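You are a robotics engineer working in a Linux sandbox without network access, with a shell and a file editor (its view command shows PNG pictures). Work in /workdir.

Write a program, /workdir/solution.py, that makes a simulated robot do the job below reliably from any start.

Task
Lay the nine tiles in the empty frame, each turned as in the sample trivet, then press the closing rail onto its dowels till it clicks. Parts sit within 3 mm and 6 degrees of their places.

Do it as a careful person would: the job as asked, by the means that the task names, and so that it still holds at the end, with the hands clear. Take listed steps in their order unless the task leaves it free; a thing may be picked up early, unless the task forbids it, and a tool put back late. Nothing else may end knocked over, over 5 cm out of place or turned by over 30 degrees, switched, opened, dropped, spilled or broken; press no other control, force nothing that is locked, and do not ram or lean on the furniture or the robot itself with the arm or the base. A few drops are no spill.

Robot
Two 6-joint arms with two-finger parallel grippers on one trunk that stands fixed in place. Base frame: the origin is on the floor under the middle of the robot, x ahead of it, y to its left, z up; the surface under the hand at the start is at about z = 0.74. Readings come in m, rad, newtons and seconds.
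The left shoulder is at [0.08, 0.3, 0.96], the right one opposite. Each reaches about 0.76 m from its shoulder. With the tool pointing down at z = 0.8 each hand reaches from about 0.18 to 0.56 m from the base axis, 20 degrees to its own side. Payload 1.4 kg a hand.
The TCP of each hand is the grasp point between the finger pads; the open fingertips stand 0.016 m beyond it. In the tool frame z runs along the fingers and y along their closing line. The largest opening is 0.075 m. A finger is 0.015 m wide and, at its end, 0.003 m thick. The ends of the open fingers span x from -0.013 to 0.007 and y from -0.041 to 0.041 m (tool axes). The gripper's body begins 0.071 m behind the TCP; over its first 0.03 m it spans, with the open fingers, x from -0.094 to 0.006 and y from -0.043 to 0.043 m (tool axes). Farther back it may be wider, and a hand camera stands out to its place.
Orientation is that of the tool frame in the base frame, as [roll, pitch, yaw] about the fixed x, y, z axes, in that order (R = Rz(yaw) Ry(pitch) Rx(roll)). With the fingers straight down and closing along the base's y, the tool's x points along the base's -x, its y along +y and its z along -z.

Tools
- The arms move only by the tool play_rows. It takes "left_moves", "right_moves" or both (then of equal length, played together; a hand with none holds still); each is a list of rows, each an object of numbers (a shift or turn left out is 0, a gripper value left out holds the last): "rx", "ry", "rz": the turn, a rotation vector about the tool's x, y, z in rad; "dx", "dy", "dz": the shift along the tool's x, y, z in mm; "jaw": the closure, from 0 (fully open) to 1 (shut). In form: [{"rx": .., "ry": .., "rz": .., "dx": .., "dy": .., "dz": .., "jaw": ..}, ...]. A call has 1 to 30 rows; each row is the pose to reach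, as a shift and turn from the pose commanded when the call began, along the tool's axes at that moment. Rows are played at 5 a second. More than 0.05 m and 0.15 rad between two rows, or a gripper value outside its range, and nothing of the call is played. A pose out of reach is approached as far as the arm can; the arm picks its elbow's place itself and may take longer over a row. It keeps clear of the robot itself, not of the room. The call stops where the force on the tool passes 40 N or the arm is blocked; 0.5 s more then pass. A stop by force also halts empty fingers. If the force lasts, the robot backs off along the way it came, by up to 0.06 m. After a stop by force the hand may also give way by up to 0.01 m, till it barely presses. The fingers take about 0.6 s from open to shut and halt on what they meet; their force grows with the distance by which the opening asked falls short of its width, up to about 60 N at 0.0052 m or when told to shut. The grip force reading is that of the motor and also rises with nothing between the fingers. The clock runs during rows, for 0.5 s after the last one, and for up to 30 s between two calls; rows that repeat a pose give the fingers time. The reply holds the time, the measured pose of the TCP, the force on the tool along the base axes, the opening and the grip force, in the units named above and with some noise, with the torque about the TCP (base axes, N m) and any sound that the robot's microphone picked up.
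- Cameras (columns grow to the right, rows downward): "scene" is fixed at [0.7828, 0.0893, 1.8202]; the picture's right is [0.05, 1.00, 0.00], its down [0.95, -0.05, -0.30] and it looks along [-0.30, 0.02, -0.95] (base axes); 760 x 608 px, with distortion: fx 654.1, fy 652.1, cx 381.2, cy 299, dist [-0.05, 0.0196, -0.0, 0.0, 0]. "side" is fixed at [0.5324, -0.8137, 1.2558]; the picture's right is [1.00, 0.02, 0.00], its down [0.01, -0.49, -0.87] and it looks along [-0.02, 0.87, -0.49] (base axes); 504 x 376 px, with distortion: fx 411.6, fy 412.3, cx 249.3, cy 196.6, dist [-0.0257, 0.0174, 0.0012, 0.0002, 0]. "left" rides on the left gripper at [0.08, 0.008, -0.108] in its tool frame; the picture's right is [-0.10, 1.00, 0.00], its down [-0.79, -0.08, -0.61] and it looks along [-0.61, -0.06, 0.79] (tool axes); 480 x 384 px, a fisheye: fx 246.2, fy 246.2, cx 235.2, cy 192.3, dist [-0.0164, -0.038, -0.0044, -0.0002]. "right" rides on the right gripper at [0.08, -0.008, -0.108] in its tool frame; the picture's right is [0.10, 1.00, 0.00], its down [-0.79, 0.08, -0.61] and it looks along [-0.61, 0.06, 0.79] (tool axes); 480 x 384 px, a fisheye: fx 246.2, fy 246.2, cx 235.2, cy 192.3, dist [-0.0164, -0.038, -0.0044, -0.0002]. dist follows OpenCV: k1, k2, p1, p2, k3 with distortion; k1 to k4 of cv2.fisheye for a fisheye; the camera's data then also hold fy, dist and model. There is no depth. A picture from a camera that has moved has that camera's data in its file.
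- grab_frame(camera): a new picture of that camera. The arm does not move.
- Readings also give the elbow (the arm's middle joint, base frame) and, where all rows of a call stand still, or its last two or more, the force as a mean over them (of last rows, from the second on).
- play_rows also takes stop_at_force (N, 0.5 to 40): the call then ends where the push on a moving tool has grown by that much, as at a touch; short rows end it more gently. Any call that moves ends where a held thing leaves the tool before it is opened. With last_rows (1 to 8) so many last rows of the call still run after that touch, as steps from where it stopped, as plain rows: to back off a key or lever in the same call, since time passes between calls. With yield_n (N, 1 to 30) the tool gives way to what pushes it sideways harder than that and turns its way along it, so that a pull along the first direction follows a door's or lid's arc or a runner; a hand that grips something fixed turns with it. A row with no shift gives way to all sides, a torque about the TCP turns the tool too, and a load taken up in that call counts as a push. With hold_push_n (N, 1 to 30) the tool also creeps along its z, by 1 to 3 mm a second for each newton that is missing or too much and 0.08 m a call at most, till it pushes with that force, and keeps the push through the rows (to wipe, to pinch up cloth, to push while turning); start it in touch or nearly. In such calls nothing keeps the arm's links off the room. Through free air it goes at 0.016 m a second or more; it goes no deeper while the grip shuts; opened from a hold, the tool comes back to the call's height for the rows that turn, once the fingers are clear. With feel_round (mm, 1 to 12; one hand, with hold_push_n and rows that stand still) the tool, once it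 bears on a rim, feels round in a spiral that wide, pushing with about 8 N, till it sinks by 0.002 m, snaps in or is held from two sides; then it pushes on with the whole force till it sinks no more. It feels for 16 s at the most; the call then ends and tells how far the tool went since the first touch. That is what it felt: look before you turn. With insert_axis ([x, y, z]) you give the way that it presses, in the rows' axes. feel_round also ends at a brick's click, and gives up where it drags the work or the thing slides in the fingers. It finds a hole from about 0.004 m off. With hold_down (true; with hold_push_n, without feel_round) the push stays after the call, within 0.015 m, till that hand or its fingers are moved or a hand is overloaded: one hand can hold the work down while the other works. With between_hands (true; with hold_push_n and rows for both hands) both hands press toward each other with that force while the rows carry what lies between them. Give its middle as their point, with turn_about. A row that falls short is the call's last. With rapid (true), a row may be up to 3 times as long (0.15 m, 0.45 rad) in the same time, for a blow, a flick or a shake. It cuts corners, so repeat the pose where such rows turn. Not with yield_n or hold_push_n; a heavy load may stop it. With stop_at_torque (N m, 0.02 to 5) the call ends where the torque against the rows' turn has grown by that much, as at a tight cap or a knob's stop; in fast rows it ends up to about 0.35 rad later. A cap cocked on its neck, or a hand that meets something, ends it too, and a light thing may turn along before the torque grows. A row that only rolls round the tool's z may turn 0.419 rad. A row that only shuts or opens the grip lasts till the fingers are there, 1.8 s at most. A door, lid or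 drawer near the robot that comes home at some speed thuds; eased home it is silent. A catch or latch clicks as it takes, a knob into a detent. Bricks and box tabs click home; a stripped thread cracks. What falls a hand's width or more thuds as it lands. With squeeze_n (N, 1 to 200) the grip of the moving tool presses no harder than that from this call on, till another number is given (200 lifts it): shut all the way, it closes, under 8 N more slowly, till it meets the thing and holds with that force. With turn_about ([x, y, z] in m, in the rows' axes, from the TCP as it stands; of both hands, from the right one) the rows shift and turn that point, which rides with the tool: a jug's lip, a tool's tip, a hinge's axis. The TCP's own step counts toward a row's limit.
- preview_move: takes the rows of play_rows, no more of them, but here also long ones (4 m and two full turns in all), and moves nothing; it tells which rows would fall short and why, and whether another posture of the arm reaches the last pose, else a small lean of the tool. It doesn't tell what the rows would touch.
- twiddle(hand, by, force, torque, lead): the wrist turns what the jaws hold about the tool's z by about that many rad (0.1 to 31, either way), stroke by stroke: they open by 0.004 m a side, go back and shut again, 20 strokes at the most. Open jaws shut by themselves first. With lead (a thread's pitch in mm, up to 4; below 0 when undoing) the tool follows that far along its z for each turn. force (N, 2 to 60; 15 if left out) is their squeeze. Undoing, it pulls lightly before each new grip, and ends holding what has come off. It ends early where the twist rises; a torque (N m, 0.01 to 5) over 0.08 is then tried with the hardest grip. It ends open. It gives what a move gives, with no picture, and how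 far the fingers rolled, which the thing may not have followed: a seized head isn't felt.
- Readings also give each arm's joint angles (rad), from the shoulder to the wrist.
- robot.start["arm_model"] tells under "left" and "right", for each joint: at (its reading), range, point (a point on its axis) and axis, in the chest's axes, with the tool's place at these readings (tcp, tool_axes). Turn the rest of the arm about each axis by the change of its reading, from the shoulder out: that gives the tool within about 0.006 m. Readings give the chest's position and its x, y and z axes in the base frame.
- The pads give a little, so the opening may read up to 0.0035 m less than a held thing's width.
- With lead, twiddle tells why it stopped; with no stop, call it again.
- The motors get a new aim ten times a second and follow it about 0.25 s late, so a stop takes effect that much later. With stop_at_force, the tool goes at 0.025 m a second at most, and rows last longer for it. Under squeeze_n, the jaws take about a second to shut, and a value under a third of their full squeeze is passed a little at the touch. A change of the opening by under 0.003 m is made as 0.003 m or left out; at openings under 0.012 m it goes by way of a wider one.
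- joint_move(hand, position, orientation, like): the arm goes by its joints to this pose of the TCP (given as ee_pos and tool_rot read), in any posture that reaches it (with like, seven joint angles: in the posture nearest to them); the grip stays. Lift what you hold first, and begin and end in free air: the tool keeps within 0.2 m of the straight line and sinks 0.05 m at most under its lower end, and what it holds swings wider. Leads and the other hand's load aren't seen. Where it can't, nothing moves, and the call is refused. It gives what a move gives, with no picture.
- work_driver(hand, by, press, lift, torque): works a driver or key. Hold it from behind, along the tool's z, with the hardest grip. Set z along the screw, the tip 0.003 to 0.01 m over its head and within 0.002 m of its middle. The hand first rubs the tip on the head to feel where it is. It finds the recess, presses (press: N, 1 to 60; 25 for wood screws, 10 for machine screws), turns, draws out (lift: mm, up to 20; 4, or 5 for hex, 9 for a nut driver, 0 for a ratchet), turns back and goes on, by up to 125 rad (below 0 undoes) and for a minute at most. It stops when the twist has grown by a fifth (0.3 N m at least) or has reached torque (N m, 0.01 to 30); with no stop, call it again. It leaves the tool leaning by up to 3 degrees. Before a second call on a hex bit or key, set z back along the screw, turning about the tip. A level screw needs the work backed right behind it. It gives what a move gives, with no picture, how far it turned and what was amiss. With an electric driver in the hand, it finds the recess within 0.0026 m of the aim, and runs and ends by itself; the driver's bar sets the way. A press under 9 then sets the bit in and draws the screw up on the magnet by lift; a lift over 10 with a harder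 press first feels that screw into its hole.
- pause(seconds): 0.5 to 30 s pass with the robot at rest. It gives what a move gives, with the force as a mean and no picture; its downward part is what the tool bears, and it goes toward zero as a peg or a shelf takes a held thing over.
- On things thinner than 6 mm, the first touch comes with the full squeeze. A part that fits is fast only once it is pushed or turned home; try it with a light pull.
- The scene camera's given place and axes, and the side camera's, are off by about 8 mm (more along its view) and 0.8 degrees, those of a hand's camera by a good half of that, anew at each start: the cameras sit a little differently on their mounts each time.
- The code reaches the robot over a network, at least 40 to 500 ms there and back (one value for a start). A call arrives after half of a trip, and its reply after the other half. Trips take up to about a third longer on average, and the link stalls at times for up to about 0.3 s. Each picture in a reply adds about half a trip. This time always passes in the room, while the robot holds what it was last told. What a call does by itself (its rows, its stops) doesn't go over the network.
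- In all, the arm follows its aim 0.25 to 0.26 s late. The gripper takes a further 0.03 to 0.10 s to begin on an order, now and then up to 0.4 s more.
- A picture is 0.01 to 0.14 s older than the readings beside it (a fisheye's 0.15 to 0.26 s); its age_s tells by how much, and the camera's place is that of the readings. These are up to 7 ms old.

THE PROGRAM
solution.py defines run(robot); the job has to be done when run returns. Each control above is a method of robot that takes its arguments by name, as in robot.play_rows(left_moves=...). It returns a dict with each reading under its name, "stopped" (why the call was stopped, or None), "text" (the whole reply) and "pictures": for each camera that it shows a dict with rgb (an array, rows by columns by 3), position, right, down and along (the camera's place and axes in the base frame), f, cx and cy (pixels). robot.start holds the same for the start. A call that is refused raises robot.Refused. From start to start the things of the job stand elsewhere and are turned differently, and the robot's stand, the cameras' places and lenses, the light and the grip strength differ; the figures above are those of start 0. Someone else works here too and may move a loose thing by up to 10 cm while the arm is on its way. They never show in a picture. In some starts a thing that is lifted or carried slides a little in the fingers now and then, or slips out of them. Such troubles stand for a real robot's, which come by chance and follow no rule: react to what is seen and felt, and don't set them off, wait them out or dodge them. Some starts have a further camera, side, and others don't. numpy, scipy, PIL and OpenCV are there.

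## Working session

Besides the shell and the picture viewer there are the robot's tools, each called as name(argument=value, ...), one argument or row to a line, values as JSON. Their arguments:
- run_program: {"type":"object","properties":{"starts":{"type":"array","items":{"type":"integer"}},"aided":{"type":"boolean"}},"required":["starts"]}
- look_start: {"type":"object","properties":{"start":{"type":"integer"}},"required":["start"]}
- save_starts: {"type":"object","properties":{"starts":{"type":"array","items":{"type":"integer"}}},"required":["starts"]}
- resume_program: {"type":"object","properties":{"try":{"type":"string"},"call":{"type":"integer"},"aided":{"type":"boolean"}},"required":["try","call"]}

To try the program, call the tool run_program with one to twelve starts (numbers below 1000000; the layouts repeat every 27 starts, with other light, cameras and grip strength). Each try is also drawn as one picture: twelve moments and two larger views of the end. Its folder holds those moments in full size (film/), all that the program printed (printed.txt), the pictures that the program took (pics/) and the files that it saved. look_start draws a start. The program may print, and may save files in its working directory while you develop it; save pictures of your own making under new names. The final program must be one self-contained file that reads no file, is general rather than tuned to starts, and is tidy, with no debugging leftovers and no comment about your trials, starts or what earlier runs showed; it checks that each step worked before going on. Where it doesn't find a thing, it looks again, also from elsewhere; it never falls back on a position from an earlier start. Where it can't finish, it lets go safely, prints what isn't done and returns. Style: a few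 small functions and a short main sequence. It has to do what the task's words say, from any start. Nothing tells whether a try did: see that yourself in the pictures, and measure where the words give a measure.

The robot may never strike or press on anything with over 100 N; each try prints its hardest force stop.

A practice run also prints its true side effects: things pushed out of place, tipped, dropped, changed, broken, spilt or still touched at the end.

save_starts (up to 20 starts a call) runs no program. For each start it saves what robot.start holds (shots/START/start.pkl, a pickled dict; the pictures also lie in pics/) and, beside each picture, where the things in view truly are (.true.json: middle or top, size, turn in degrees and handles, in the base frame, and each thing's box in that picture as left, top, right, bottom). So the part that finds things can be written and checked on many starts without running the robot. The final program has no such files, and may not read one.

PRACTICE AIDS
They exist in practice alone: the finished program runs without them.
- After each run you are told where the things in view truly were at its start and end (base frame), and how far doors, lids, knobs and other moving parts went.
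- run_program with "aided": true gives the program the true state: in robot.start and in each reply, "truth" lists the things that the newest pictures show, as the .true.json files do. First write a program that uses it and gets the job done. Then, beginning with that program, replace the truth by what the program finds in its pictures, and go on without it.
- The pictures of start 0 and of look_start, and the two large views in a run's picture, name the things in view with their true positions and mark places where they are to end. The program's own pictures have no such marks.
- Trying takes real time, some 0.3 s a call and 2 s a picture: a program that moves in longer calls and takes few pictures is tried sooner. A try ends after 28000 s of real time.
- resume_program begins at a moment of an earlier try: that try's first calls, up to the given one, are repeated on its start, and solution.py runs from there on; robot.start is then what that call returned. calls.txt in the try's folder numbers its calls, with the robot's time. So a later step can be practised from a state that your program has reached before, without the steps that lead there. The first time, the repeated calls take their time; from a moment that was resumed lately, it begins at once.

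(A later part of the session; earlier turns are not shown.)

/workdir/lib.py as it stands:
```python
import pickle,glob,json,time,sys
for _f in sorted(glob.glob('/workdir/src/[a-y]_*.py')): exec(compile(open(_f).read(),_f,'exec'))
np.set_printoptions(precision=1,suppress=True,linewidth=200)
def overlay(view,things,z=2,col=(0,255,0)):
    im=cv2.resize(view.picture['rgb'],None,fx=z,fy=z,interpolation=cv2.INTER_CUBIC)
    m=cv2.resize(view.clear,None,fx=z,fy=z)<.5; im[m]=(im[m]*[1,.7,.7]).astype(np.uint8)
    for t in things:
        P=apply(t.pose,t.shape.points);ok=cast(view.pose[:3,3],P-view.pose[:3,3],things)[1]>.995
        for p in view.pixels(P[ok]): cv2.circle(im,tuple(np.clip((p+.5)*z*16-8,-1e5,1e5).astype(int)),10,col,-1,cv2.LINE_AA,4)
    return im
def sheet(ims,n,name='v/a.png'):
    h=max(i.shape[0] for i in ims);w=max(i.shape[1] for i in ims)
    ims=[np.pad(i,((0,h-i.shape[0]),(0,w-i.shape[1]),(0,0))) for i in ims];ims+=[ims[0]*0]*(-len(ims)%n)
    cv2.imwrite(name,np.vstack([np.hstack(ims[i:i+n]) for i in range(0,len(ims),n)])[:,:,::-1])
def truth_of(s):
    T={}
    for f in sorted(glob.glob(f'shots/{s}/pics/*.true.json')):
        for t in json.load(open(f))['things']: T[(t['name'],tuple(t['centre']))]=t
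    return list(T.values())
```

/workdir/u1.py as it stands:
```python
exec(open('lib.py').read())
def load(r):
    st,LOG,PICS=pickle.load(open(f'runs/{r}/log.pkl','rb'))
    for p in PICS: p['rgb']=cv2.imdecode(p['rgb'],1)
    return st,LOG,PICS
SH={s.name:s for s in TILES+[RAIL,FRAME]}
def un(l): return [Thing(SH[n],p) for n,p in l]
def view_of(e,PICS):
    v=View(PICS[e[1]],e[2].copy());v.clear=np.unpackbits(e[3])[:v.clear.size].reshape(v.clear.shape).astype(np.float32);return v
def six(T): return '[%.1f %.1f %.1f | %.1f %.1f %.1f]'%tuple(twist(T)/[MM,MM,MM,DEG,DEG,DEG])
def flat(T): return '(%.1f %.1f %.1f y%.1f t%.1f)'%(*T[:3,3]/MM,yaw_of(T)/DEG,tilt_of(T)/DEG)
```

```bash
cd /workdir; for s in 84; do echo "== $s"; grep -E "STEP|INJECT|Trying|TEXT|TRUTH" runs/024_start$s/printed.txt | grep -v "^Trying again: the [a-z]* arm stopped" | cut -c1-175 | sed 's/the commanded pose.*//' ; done
```

```text
== 84
   48 STEP lay_tile left blue tile (435.4 95.0 751.0 y-22.8 t0.0) lean 20 -> (1, 1) (46.0 42.5 11.0 y0.0 t0.0)
   94 STEP lay_tile right blue tile (669.2 -276.7 751.0 y-74.5 t0.0) lean 30 -> (1, -1) (46.0 -42.5 11.0 y-90.0 t0.0)
  134 STEP spread_row right frame (484.0 -54.6 750.0 y-0.5 t0.0) lean 20 -> (1, 0) 
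  163 STEP lay_tile right yellow tile (315.1 58.8 751.0 y-68.2 t0.0) lean 10 -> (1, 0) (23.0 0.0 11.0 y-90.0 t0.0)
  198 STEP push_home right yellow tile (505.4 -54.7 761.0 y-90.3 t0.0) lean 30 -> (1, 0) 
  228 STEP lay_tile right yellow tile (267.9 -58.1 751.0 y91.9 t0.0) lean 20 -> (0, 1) (-4.2 42.5 11.0 y0.0 t0.0)
Trying again: the yellow tile does not lie where it was.
  272 STEP lay_tile right yellow tile (319.7 -199.0 751.0 y126.4 t0.0) lean 20 -> (0, 1) (-4.2 42.5 11.0 y0.0 t0.0)
  272 TRUTH [('b', 46, 56, 6, 0.0, 0), ('b', 46, -46, 6, -90.0, 0), ('y', 46, 4, 6, -90.0, 0), ('c', -19, -155, -5, 156.0, 0), ('e', -5, 5, 0, -90.0, 0)]
  300 INJECT drop at -41 4
Trying again: injected drop.
  334 STEP put_down right yellow tile (436.6 -50.3 761.0 y4.3 t0.0) lean 20 -> None (320.0 0.0 751.0 y90.1 t0.0)
  334 TRUTH [('y', -53, 9, 6, 5.0, 0), ('b', 46, 56, 6, 0.0, 0), ('b', 46, -46, 6, -90.0, 0), ('y', 46, 4, 6, -90.0, 0), ('c', -19, -155, -5, 156.0, 0), ('e', -5, 5, 0, -90.0,
  367 STEP lay_tile right yellow tile (326.5 -3.4 751.0 y89.8 t0.0) lean 20 -> (0, 1) (-4.2 42.5 11.0 y0.0 t0.0)
  411 STEP lay_tile right yellow tile (449.0 -418.1 751.0 y112.9 t0.0) lean 20 -> (0, -1) (-4.2 -42.5 11.0 y180.0 t0.0)
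  436 INJECT drop at -2 -88
Trying again: injected drop.
  468 STEP put_down right yellow tile (482.3 -139.7 761.0 y-174.5 t0.0) lean 20 -> None (320.0 0.0 751.0 y-89.9 t0.0)
  468 TRUTH [('y', -3, 48, 6, 0.0, 0), ('b', 47, 56, 6, 0.0, 0), ('y', -1, -98, 8, -180.0, 33), ('b', 47, -46, 6, -90.0, 0), ('y', 47, 4, 6, -90.0, 0), ('c', -18, -155, -5, 15
Trying again: the fingers did not get down beside the yellow tile.
  514 STEP put_down right yellow tile (490.2 -160.3 760.2 y179.6 t31.2) lean 10 -> None (320.0 0.0 751.0 y90.1 t0.0)
  514 TRUTH [('y', -3, 48, 6, 0.0, 0), ('b', 47, 56, 6, 0.0, 0), ('y', -1, -98, 8, -180.0, 33), ('b', 47, -46, 6, -90.0, 0), ('y', 47, 4, 6, -90.0, 0), ('c', -18, -155, -5, 15
  548    TEXT 275 ["right hand out of reach, approached as far as the arm can: row 4 (row 4: the arm would meet the robot's body; short by 0.003 m and 0.0 rad)"]
  560 STEP lay_tile left yellow tile (317.6 0.5 751.0 y89.8 t0.0) lean 30 -> (0, -1) (-4.2 -42.5 11.0 y180.0 t0.0)
  604 STEP spread_row right frame (484.4 -54.3 750.0 y-0.2 t0.0) lean 20 -> (0, 0) 
  648 STEP lay_tile left green tile (355.0 344.4 751.0 y40.2 t0.0) lean 20 -> (0, 0) (-27.2 0.0 11.0 y0.0 t0.0)
  711 STEP push_home right green tile (456.6 -53.5 761.0 y-1.9 t0.0) lean 30 -> (0, 0) 
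  747 STEP lay_tile left blue tile (524.5 139.4 751.0 y51.9 t0.0) lean 20 -> (-1, 1) (-54.3 42.5 11.0 y90.0 t0.0)
  795 STEP lay_tile left blue tile (453.2 297.8 751.0 y-157.2 t0.0) lean 20 -> (-1, -1) (-54.3 -42.5 11.0 y180.0 t0.0)
  818 INJECT drop at -48 6
Trying again: injected drop.
Trying again: the blue tile does not lie in its cell.
  874 STEP put_down right blue tile (431.3 -40.4 772.3 y-168.5 t0.5) lean 20 -> None (320.0 0.0 751.0 y-89.9 t0.0)
  874 TRUTH [('g', -3, 5, 6, -90.0, 0), ('y', -3, 56, 6, 0.0, 0), ('b', 47, 56, 6, 0.0, 0), ('y', -2, -46, 6, -180.0, 0), ('b', 48, -46, 6, -90.0, 0), ('b', -57, 19, 17, -168.
  907 STEP lay_tile right blue tile (324.0 -3.6 751.0 y-90.0 t0.0) lean 20 -> (-1, -1) (-54.3 -42.5 11.0 y180.0 t0.0)
  943 STEP spread_row right frame (484.5 -54.6 750.0 y-0.0 t0.0) lean 20 -> (-1, 0) 
  972 STEP lay_tile right yellow tile (224.9 -114.6 751.0 y92.6 t0.0) lean 10 -> (-1, 0) (-77.3 0.0 11.0 y90.0 t0.0)
 1050 STEP push_home right yellow tile (407.5 -53.7 761.0 y90.7 t0.0) lean 30 -> (-1, 0) 
 1091 STEP set_rail right rail (468.7 -214.5 751.0 y-24.8 t0.0) lean 0 -> None (-85.0 0.0 11.0 y90.0 t0.0)
 1114    TEXT 600 ['stopped in row 22 (right hand): the held thing left the tool; 
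Trying again: the blue tile does not lie in its cell.
 1192 STEP drag right blue tile (435.5 -106.4 761.0 y-179.8 t0.0) lean 0 -> None (345.5 -106.4 761.0 y-179.8 t0.0)
 1192 TRUTH [('g', -3, 6, 6, -90.0, 0), ('y', -3, 57, 6, 0.0, 0), ('b', 47, 57, 6, 0.0, 0), ('y', -2, -45, 6, -180.0, 0), ('b', 48, -45, 6, -90.0, 0), ('y', -54, 7, 6, 90.0, 0
 1226 STEP lay_tile left blue tile (345.5 -106.4 761.0 y-179.8 t0.0) lean 20 -> (-1, -1) (-54.3 -42.5 11.0 y180.0 t0.0)
Trying again: the blue tile does not lie where it was.
 1267 STEP push_home right yellow tile (432.4 -55.2 761.0 y85.9 t0.0) lean 30 -> (-1, 0) 
 1318 STEP put_down right blue tile (373.9 -110.2 762.3 y179.1 t13.8) lean 10 -> None (300.0 0.0 751.0 y-89.9 t0.0)
 1356 STEP lay_tile right blue tile (312.3 4.6 751.0 y-89.2 t0.0) lean 20 -> (-1, -1) (-54.3 -42.5 11.0 y180.0 t0.0)
Trying again: the blue tile does not go in.
 1524 STEP lay_tile right blue tile (326.5 -3.0 751.0 y-90.5 t0.0) lean 20 -> (-1, -1) (-54.3 -42.5 11.0 y180.0 t0.0)
Trying again: the blue tile does not go in.
 1684 STEP lay_tile right blue tile (325.6 -1.7 751.0 y-90.3 t0.0) lean 10 -> (-1, -1) (-54.3 -42.5 11.0 y180.0 t0.0)
Trying again: the blue tile does not go in.
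 1848 STEP lay_tile right blue tile (320.7 -2.1 751.0 y-178.3 t0.0) lean 10 -> (-1, -1) (-54.3 -42.5 11.0 y180.0 t0.0)
Trying again: the blue tile does not go in.
 2008 STEP lay_tile right blue tile (319.6 -3.6 751.0 y-179.5 t0.0) lean 0 -> (-1, -1) (-54.3 -42.5 11.0 y180.0 t0.0)
Trying again: the blue tile does not go in.
 2179 STEP lay_tile right blue tile (320.0 -2.0 751.0 y-180.0 t0.0) lean 10 -> (-1, -1) (-54.3 -42.5 11.0 y180.0 t0.0)
Trying again: the blue tile does not go in.
 2364 STEP lay_tile right blue tile (321.5 -1.0 751.0 y-179.9 t0.0) lean 10 -> (-1, -1) (-54.3 -42.5 11.0 y180.0 t0.0)
 2380    TEXT 1488 ['stopped in row 6 (right hand): the held thing left the tool; 
```

View /workdir/runs/024_start84/film.png

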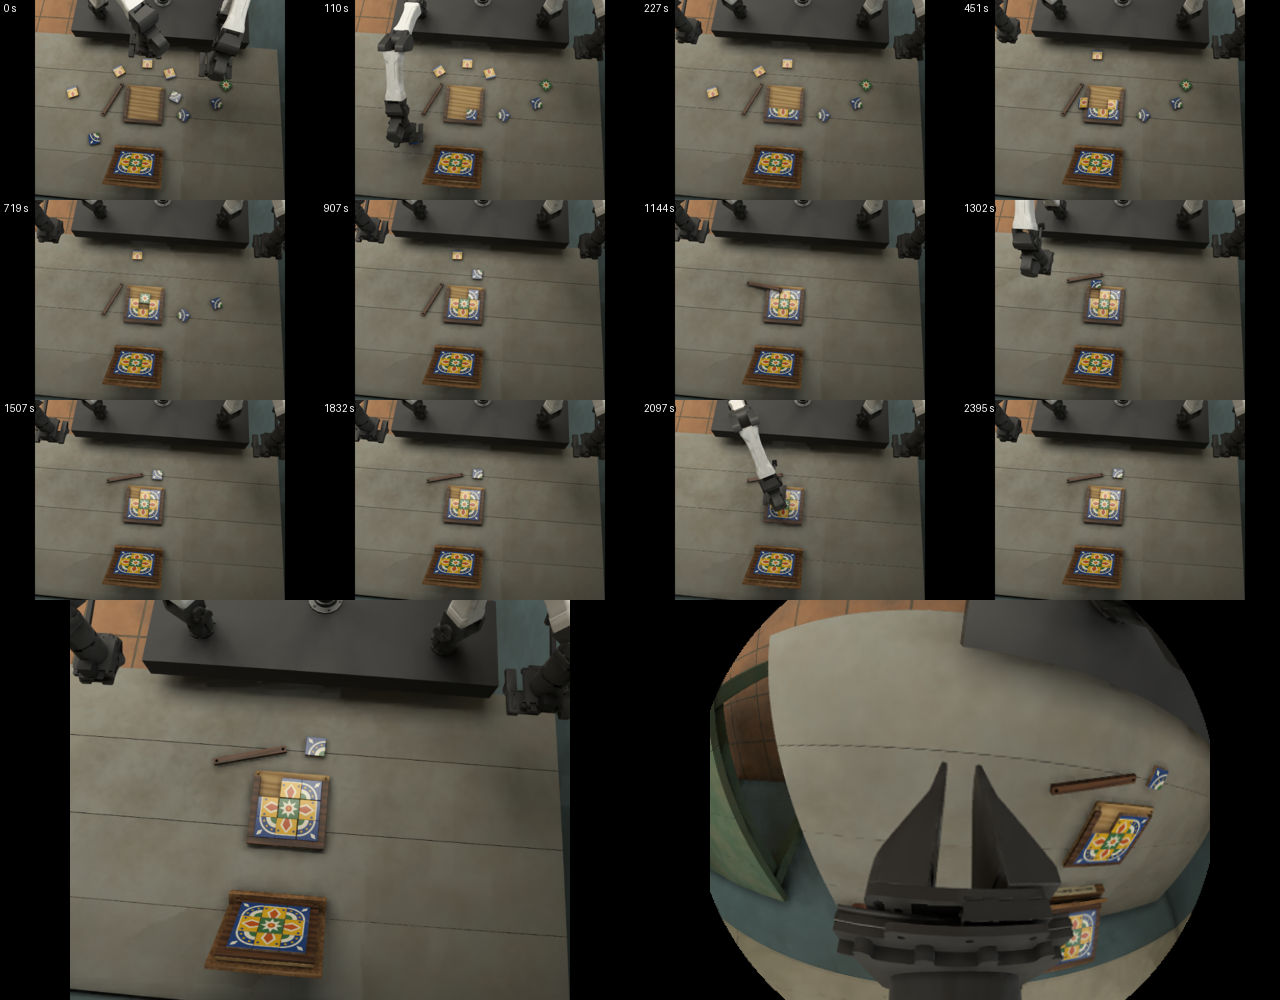

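```bash
cd /workdir; awk '/INJECT/{n++} n>=4' runs/024_start107/printed.txt | cut -c1-150 | head -60; cat t17.py; cat t14.py
```

```text
 1165 INJECT drop at -52 -7
Trying again: injected drop.
 1182 STATE at call 627
 1191     p179 frame ag 0.71 [3.9 -5.1 4.6 | 0.1 -3.6 -0.2]
 1191     p179 blue tile ag 0.22 NOT FOUND
 1191     p179 blue tile ag 0.22 NOT FOUND
Trying again: the blue tile does not lie in its cell.
 1201 STATE at call 635
 1209     p181 frame ag 0.76 [-0.2 1.4 0.2 | -0.1 -0.1 0.1]
 1209     p181 yellow tile ag 0.90 [-1.2 -0.4 1.0 | 0.2 0.8 0.4]
 1209     p181 blue tile ag 0.30 NOT FOUND
 1209     p181 blue tile ag 0.33 NOT FOUND
Trying again: the blue tile does not lie in its cell.
 1217 STATE at call 641
 1225     p183 frame ag 0.80 [0.1 0.1 -0.1 | -0.0 -0.0 -0.1]
 1225     p183 yellow tile ag 0.86 [-0.9 0.3 -0.7 | 0.1 -0.6 0.4]
 1225     p183 yellow tile ag 0.44 NOT FOUND
 1225     p183 yellow tile ag 0.44 NOT FOUND
Trying again: the yellow tile does not lie in its cell.
 1233 STATE at call 647
 1241     p185 frame ag 0.82 [-0.2 -0.1 0.0 | -0.0 0.1 0.1]
 1241     p185 green tile ag 0.88 [-0.1 1.5 -0.8 | -0.5 -0.1 0.1]
 1241     p185 yellow tile ag 0.89 [-2.0 -0.6 1.5 | 0.2 1.1 0.2]
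 1241     p185 yellow tile ag 0.85 [-1.2 0.2 -0.9 | -0.2 -0.4 0.1]
 1241    tile (0.9 -1.3 11.0 y-89.9 t0.0) (1.5 51.5 11.0 y-0.0 t0.0) (1.1 -51.4 11.0 y-179.9 t0.0) tips [-129.7    1.3   60.3]
 1241     p185 blue tile ag 0.12 NOT FOUND
 1241     p185 blue tile ag 0.10 NOT FOUND
 1241     p185 blue tile ag 0.36 NOT FOUND
 1241     p185 blue tile ag 0.31 NOT FOUND
 1241     p185 yellow tile ag 0.39 NOT FOUND
 1241     p185 yellow tile ag 0.39 [42.8 -47.9 -4.8 | -0.5 1.1 1.3]
 1241     p185 rail ag 0.68 [-8.9 -14.2 1.0 | -1.4 1.5 -1.8]
 1241    SEAT [-14.6 -45.9  -1.2 -14.5 -51.6   3.2] [53.7 48.2]
 1248 MAP frame (490.8 -97.6 750.0 y0.4 t0.0) missing [0, 0, 0, 0] call 651
 1248 STEP drag right blue tile (441.5 -46.6 761.0 y90.4 t0.0) lean 0 -> None (425.9 42.1 761.0 y90.4 t0.0)
 1248 TRUTH [('g', -10, -3, 6, 90.0, 0), ('y', -9, -54, 6, -180.0, 0), ('b', -59, -54, 6, -180.0, 0), ('y', -9, 49, 6, 0.0, 0), ('b', 41, -53, 6, -90.
 1263     p186 blue tile ag 0.21 NOT FOUND
Trying again: the blue tile does not lie where it was.
 1278 STATE at call 660
 1288     p188 frame ag 0.84 [-0.0 0.3 0.2 | 0.1 -0.1 0.2]
 1288     p188 green tile ag 0.88 [-0.1 0.6 -0.4 | -0.4 0.0 0.1]
 1288     p188 yellow tile ag 0.86 [-2.0 -0.7 1.5 | 0.6 1.3 0.5]
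 1288     p188 yellow tile ag 0.88 [-0.1 -0.1 -0.1 | 0.2 -0.8 -0.2]
 1288    tile (1.0 -1.2 11.0 y-89.8 t0.0) (-15.2 51.4 11.0 y0.4 t0.0) (1.3 -51.3 11.0 y-179.9 t0.0) tips [-130.5    0.3   60.5]
 1288     p188 blue tile ag 0.51 [0.2 -0.4 0.6 | -0.9 1.4 0.8]
 1288     p188 yellow tile ag 0.25 NOT FOUND
 1288     p188 yellow tile ag 0.38 [-38.6 -41.0 1.4 | 0.2 0.3 0.2]
 1288     p188 rail ag 0.00 [-0.0 -2.0 -2.1 | 0.2 0.3 0.2]
 1288    SEAT [-14.8 -47.6  -3.6 -14.6 -54.1   1.6] [56. 50.]
 1307     p190 frame ag 0.68 [0.6 -1.5 -0.1 | -0.2 0.0 -0.1]
 1307     p190 green tile ag 0.87 [0.0 -0.1 0.2 | -0.6 -0.0 0.1]
 1307     p190 yellow tile ag 0.89 [14.6 -0.7 1.6 | 0.4 1.2 0.0]
 1307     p190 blue tile ag 0.42 NOT FOUND
 1307     p190 blue tile ag 0.33 NOT FOUND
Trying again: the blue tile does not lie in its cell.
 1316 STATE at call 672
 1324     p192 frame ag 0.84 [-0.2 1.2 -0.1 | 0.1 -0.0 -0.2]
 1324     p192 yellow tile ag 0.87 [-0.2 -0.0 -0.2 | 0.1 -0.5 -0.1]
 1324     p192 green tile ag 0.88 [0.0 1.4 -1.0 | 0.2 0.0 -0.2]
 1324     p192 yellow tile ag 0.89 [-1.7 -0.5 1.1 | 0.4 0.8 0.3]
exec(open('u1.py').read())
r=sys.argv[1];st,LOG,PICS=load(r);ims=[]
for n in map(int,sys.argv[2:]):
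    e=[e for e in LOG if e[0]=='locate' and e[1]==n][-1];v=view_of(e,PICS);th=un(e[4])[0];R=un(e[6])
    ims.append(overlay(v,[th,*R]))
    print(n,[(round(float(s),2),six(inv(th.pose)@p)) for s,p in itertools.islice(candidates(v,th,e[7],e[8],R),4)],flat(th.pose),flat(v.pose))
sheet(ims,2)
exec(open('u1.py').read())
ims=[]
for a in sys.argv[1:]:
    r,ns=a.split(':');st,LOG,PICS=load(r)
    for n in ns.split(','):
        im=cv2.resize(PICS[int(n)]['rgb'],None,fx=2,fy=2,interpolation=cv2.INTER_CUBIC);ims.append((255*(im/255)**.8).astype(np.uint8))
sheet(ims,2)
```

```bash
cd /workdir; for s in 56 72; do echo "== $s"; grep -E "STEP|INJECT|Trying|TEXT|TRUTH" runs/024_start$s/printed.txt | awk '/INJECT/{buf=""} {buf=buf"\n"$0} END{print buf}' | sed -E "s/\('[gyb]', -?[0-9]+, -?[0-9]+, 6, -?[0-9.]+, 0\), //g" | cut -c1-150 | head -24; done
```

```text
== 56

 1050 INJECT drop at -105 -79
Trying again: injected drop.
 1080 STEP set_rail right rail (366.4 -156.1 751.0 y-79.5 t0.0) lean 0 -> None (-85.0 0.0 11.0 y-90.0 t0.0)
 1080 TRUTH [('c', -119, -62, -2, -81.0, 90), ('e', -2, 21, 0, -90.0, 0)]
Trying again: the fingers did not get down beside the rail.
 1138 STEP set_rail right rail (372.7 -152.4 757.1 y-80.1 t0.4) lean 0 -> None (-85.0 0.0 11.0 y90.0 t0.0)
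 1138 TRUTH [('c', -106, -59, -2, -80.0, 90), ('e', -2, 21, 0, -92.0, 0)]
Trying again: the fingers did not get down beside the rail.
 1193 STEP put_down right rail (373.5 -152.3 757.0 y-80.0 t0.5) lean 0 -> None (260.0 0.0 751.0 y0.1 t0.0)
 1193 TRUTH [('c', -106, -59, -2, -80.0, 90), ('e', -2, 21, 0, -92.0, 0)]
Trying again: the fingers did not close on the rail.
 1248 STEP put_down right rail (374.6 -152.8 759.2 y-79.0 t1.7) lean 0 -> None (260.0 0.0 751.0 y-89.9 t0.0)
 1248 TRUTH [('c', -104, -60, -2, -80.0, 90), ('e', -1, 21, 0, -91.0, 0)]
Trying again: the fingers did not close on the rail.
 1296 STEP put_down right rail (377.3 -152.5 756.1 y-80.5 t0.3) lean 10 -> None (260.0 0.0 751.0 y-89.9 t0.0)
 1296 TRUTH [('c', -103, -61, -2, -80.0, 90), ('e', -1, 21, 0, -91.0, 0)]
Trying again: the fingers did not close on the rail.
 1340 STEP put_down right rail (375.9 -152.7 758.7 y-80.5 t1.4) lean 0 -> None (260.0 0.0 751.0 y-89.9 t0.0)
 1340 TRUTH [('c', -103, -61, -2, -81.0, 90), ('e', -1, 21, 0, -91.0, 0)]
Trying again: the fingers did not close on the rail.
 1385 STEP put_down right rail (377.2 -152.8 758.1 y-81.5 t1.1) lean 10 -> None (260.0 0.0 751.0 y0.1 t0.0)
 1385 TRUTH [('c', -102, -61, -2, -82.0, 90), ('e', -1, 22, 0, -91.0, 0)]
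Trying again: the fingers did not close on the rail.
== 72

  714 INJECT drop at -100 94
Trying again: injected drop.
  747 STEP lay_tile left green tile (356.4 156.4 760.7 y6.4 t20.5) lean 20 -> (0, 0) (-27.2 0.0 11.0 y90.0 t0.0)
  747 TRUTH [('g', -101, 79, 5, 6.0, 25), ('y', 22, 90, 8, -180.0, 32), ('e', 9, -14, 0, -90.0, 0)]
Trying again: the fingers did not get down beside the green tile.
  791 STEP lay_tile right green tile (355.8 155.9 761.4 y6.2 t21.7) lean 20 -> (0, 0) (-27.2 0.0 11.0 y-90.0 t0.0)
  791 TRUTH [('g', -100, 79, 5, 6.0, 25), ('y', 23, 90, 8, -180.0, 32), ('e', 10, -14, 0, -90.0, 0)]
Trying again: the fingers did not get down beside the green tile.
  838 STEP lay_tile left green tile (355.8 156.0 761.5 y6.3 t21.0) lean 10 -> (0, 0) (-27.2 0.0 11.0 y0.0 t0.0)
  838 TRUTH [('g', -100, 79, 5, 6.0, 25), ('y', 23, 90, 8, -180.0, 32), ('e', 10, -14, 0, -90.0, 0)]
  865 STEP push_home left green tile (444.4 63.4 761.0 y0.1 t0.0) lean 30 -> (0, 0) 
  890 STEP push_home left green tile (470.6 64.6 761.0 y-1.9 t0.0) lean 30 -> (0, 0) 
  914 STEP lay_tile left blue tile (511.4 322.2 751.0 y138.6 t0.0) lean 20 -> (-1, -1) (-54.3 -42.5 11.0 y180.0 t0.0)
  964 STEP lay_tile left blue tile (624.2 332.0 751.0 y80.0 t0.0) lean 20 -> (-1, 1) (-54.3 42.5 11.0 y90.0 t0.0)
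 1004 STEP spread_row left frame (470.6 64.4 750.0 y0.1 t0.0) lean 20 -> (-1, 0) 
 1034 STEP lay_tile right yellow tile (484.0 -245.8 751.0 y156.5 t0.0) lean 20 -> (-1, 0) (-77.3 0.0 11.0 y90.0 t0.0)
Trying again: the yellow tile does not lie where it was.
 1151 TRUTH [('y', 22, 90, 8, 180.0, 32), ('e', 10, -14, 0, -90.0, 0)]
Trying again: nothing that is needed is in sight and in reach.
 1252 TRUTH [('y', 22, 89, 8, 180.0, 32), ('e', 10, -15, 0, -90.0, 0)]
Trying again: nothing that is needed is in sight and in reach.
 1353 TRUTH [('y', 23, 88, 8, 180.0, 32), ('e', 11, -16, 0, -90.0, 0)]
Trying again: nothing that is needed is in sight and in reach.
```

```bash
cd /workdir; cat u1.py | head -40; grep -E "STEP|INJECT|Trying" runs/024_start72/printed.txt | head -16 | cut -c1-130; grep -n -A12 "INJECT drop at -105" runs/024_start56/printed.txt | head -5; awk '/INJECT drop at -105/{f=1} f' runs/024_start56/printed.txt | grep -E "p[0-9]+ rail" | head -20; python3 t14.py 024_start107:179,185 024_start56:166,167
```

```text
exec(open('lib.py').read())
def load(r):
    st,LOG,PICS=pickle.load(open(f'runs/{r}/log.pkl','rb'))
    for p in PICS: p['rgb']=cv2.imdecode(p['rgb'],1)
    return st,LOG,PICS
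SH={s.name:s for s in TILES+[RAIL,FRAME]}
def un(l): return [Thing(SH[n],p) for n,p in l]
def view_of(e,PICS):
    v=View(PICS[e[1]],e[2].copy());v.clear=np.unpackbits(e[3])[:v.clear.size].reshape(v.clear.shape).astype(np.float32);return v
def six(T): return '[%.1f %.1f %.1f | %.1f %.1f %.1f]'%tuple(twist(T)/[MM,MM,MM,DEG,DEG,DEG])
def flat(T): return '(%.1f %.1f %.1f y%.1f t%.1f)'%(*T[:3,3]/MM,yaw_of(T)/DEG,tilt_of(T)/DEG)
   42 STEP lay_tile left blue tile (317.1 -92.3 751.0 y-161.7 t0.0) lean 20 -> (1, 1) (46.0 42.5 11.0 y0.0 t0.0)
Trying again: the blue tile does not lie where it was.
   71 STEP lay_tile left blue tile (333.9 -18.9 751.0 y-164.2 t0.0) lean 20 -> (1, -1) (46.0 -42.5 11.0 y-90.0 t0.0)
  118 STEP put_down left blue tile (453.3 234.5 751.0 y151.8 t0.0) lean 20 -> None (380.0 240.0 751.0 y0.1 t0.0)
  162 STEP lay_tile left blue tile (382.6 248.0 751.0 y0.4 t0.0) lean 20 -> (1, 1) (46.0 42.5 11.0 y0.0 t0.0)
  191 STEP spread_row left frame (469.9 63.9 750.0 y0.0 t0.0) lean 20 -> (1, 0) 
  212 STEP push_home left blue tile (519.4 12.6 761.0 y-90.1 t0.0) lean 30 -> (1, -1) 
  232 STEP lay_tile right yellow tile (602.2 -129.8 751.0 y-21.1 t0.0) lean 30 -> (1, 0) (23.0 0.0 11.0 y-90.0 t0.0)
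  262 INJECT drop at -22 -105
Trying again: injected drop.
  296 STEP put_down right yellow tile (441.9 -47.6 751.0 y-97.0 t0.0) lean 20 -> None (300.0 0.0 751.0 y-89.9 t0.0)
  330 STEP lay_tile left yellow tile (303.9 0.5 751.0 y-89.8 t0.0) lean 10 -> (1, 0) (23.0 0.0 11.0 y-90.0 t0.0)
  366 STEP push_home left yellow tile (492.1 64.4 761.0 y-90.0 t0.0) lean 30 -> (1, 0) 
  397 STEP lay_tile left yellow tile (284.7 285.0 751.0 y-126.4 t0.0) lean 20 -> (0, -1) (-4.2 -42.5 11.0 y180.0 t0.0)
  428 INJECT drop at 20 73
Trying again: injected drop.
461: 1050 INJECT drop at -105 -79
462-Trying again: injected drop.
463- 1065 STATE at call 570
464- 1074     p156 frame ag 0.89 [6.3 -0.7 6.8 | 0.2 -4.0 -3.3]
465- 1074     p156 blue tile ag 0.94 [0.2 -0.4 -0.5 | -0.2 0.1 0.2]
 1088     p157 rail ag 0.63 NOT FOUND
 1088     p158 rail ag 0.46 [-1.2 -0.7 0.4 | -0.7 3.0 -1.5]
 1090     p159 rail ag 0.44 [-2.6 -0.6 1.3 | -0.2 -1.1 -0.1]
 1132     p161 rail ag 0.40 [-2.5 6.9 6.1 | -0.1 0.4 -0.6]
 1148     p162 rail ag 0.71 NOT FOUND
 1148     p163 rail ag 0.47 [1.9 1.2 -0.5 | 0.1 1.0 0.1]
 1150     p164 rail ag 0.49 [0.0 -0.6 0.9 | 0.6 0.7 -0.0]
 1186     p166 rail ag 0.35 [-2.1 -1.3 6.0 | -0.1 0.5 -0.9]
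 1204     p167 rail ag 0.67 NOT FOUND
 1204     p168 rail ag 0.58 [9.7 1.1 -9.5 | -0.1 -0.3 -0.2]
 1207     p169 rail ag 0.56 [5.2 -0.2 -0.9 | -0.1 1.2 -0.2]
 1241     p171 rail ag 0.38 [-2.6 -2.8 8.2 | -0.2 1.7 0.0]
 1257     p172 rail ag 0.42 NOT FOUND
 1257     p173 rail ag 0.40 [0.4 2.4 2.1 | -0.4 0.1 -0.8]
 1259     p174 rail ag 0.43 [0.9 -0.2 -0.8 | -0.0 0.2 -0.4]
 1290     p176 rail ag 0.39 [-0.1 -1.6 5.1 | 0.0 -0.3 -1.4]
 1306     p177 rail ag 0.61 NOT FOUND
 1306     p178 rail ag 0.43 [-0.6 1.3 -3.2 | 0.3 1.3 -0.1]
 1308     p179 rail ag 0.38 [-1.6 -1.0 -1.3 | -0.1 0.6 -0.3]
 1334     p181 rail ag 0.38 [-2.8 -3.4 7.7 | -0.2 1.3 -0.8]
```

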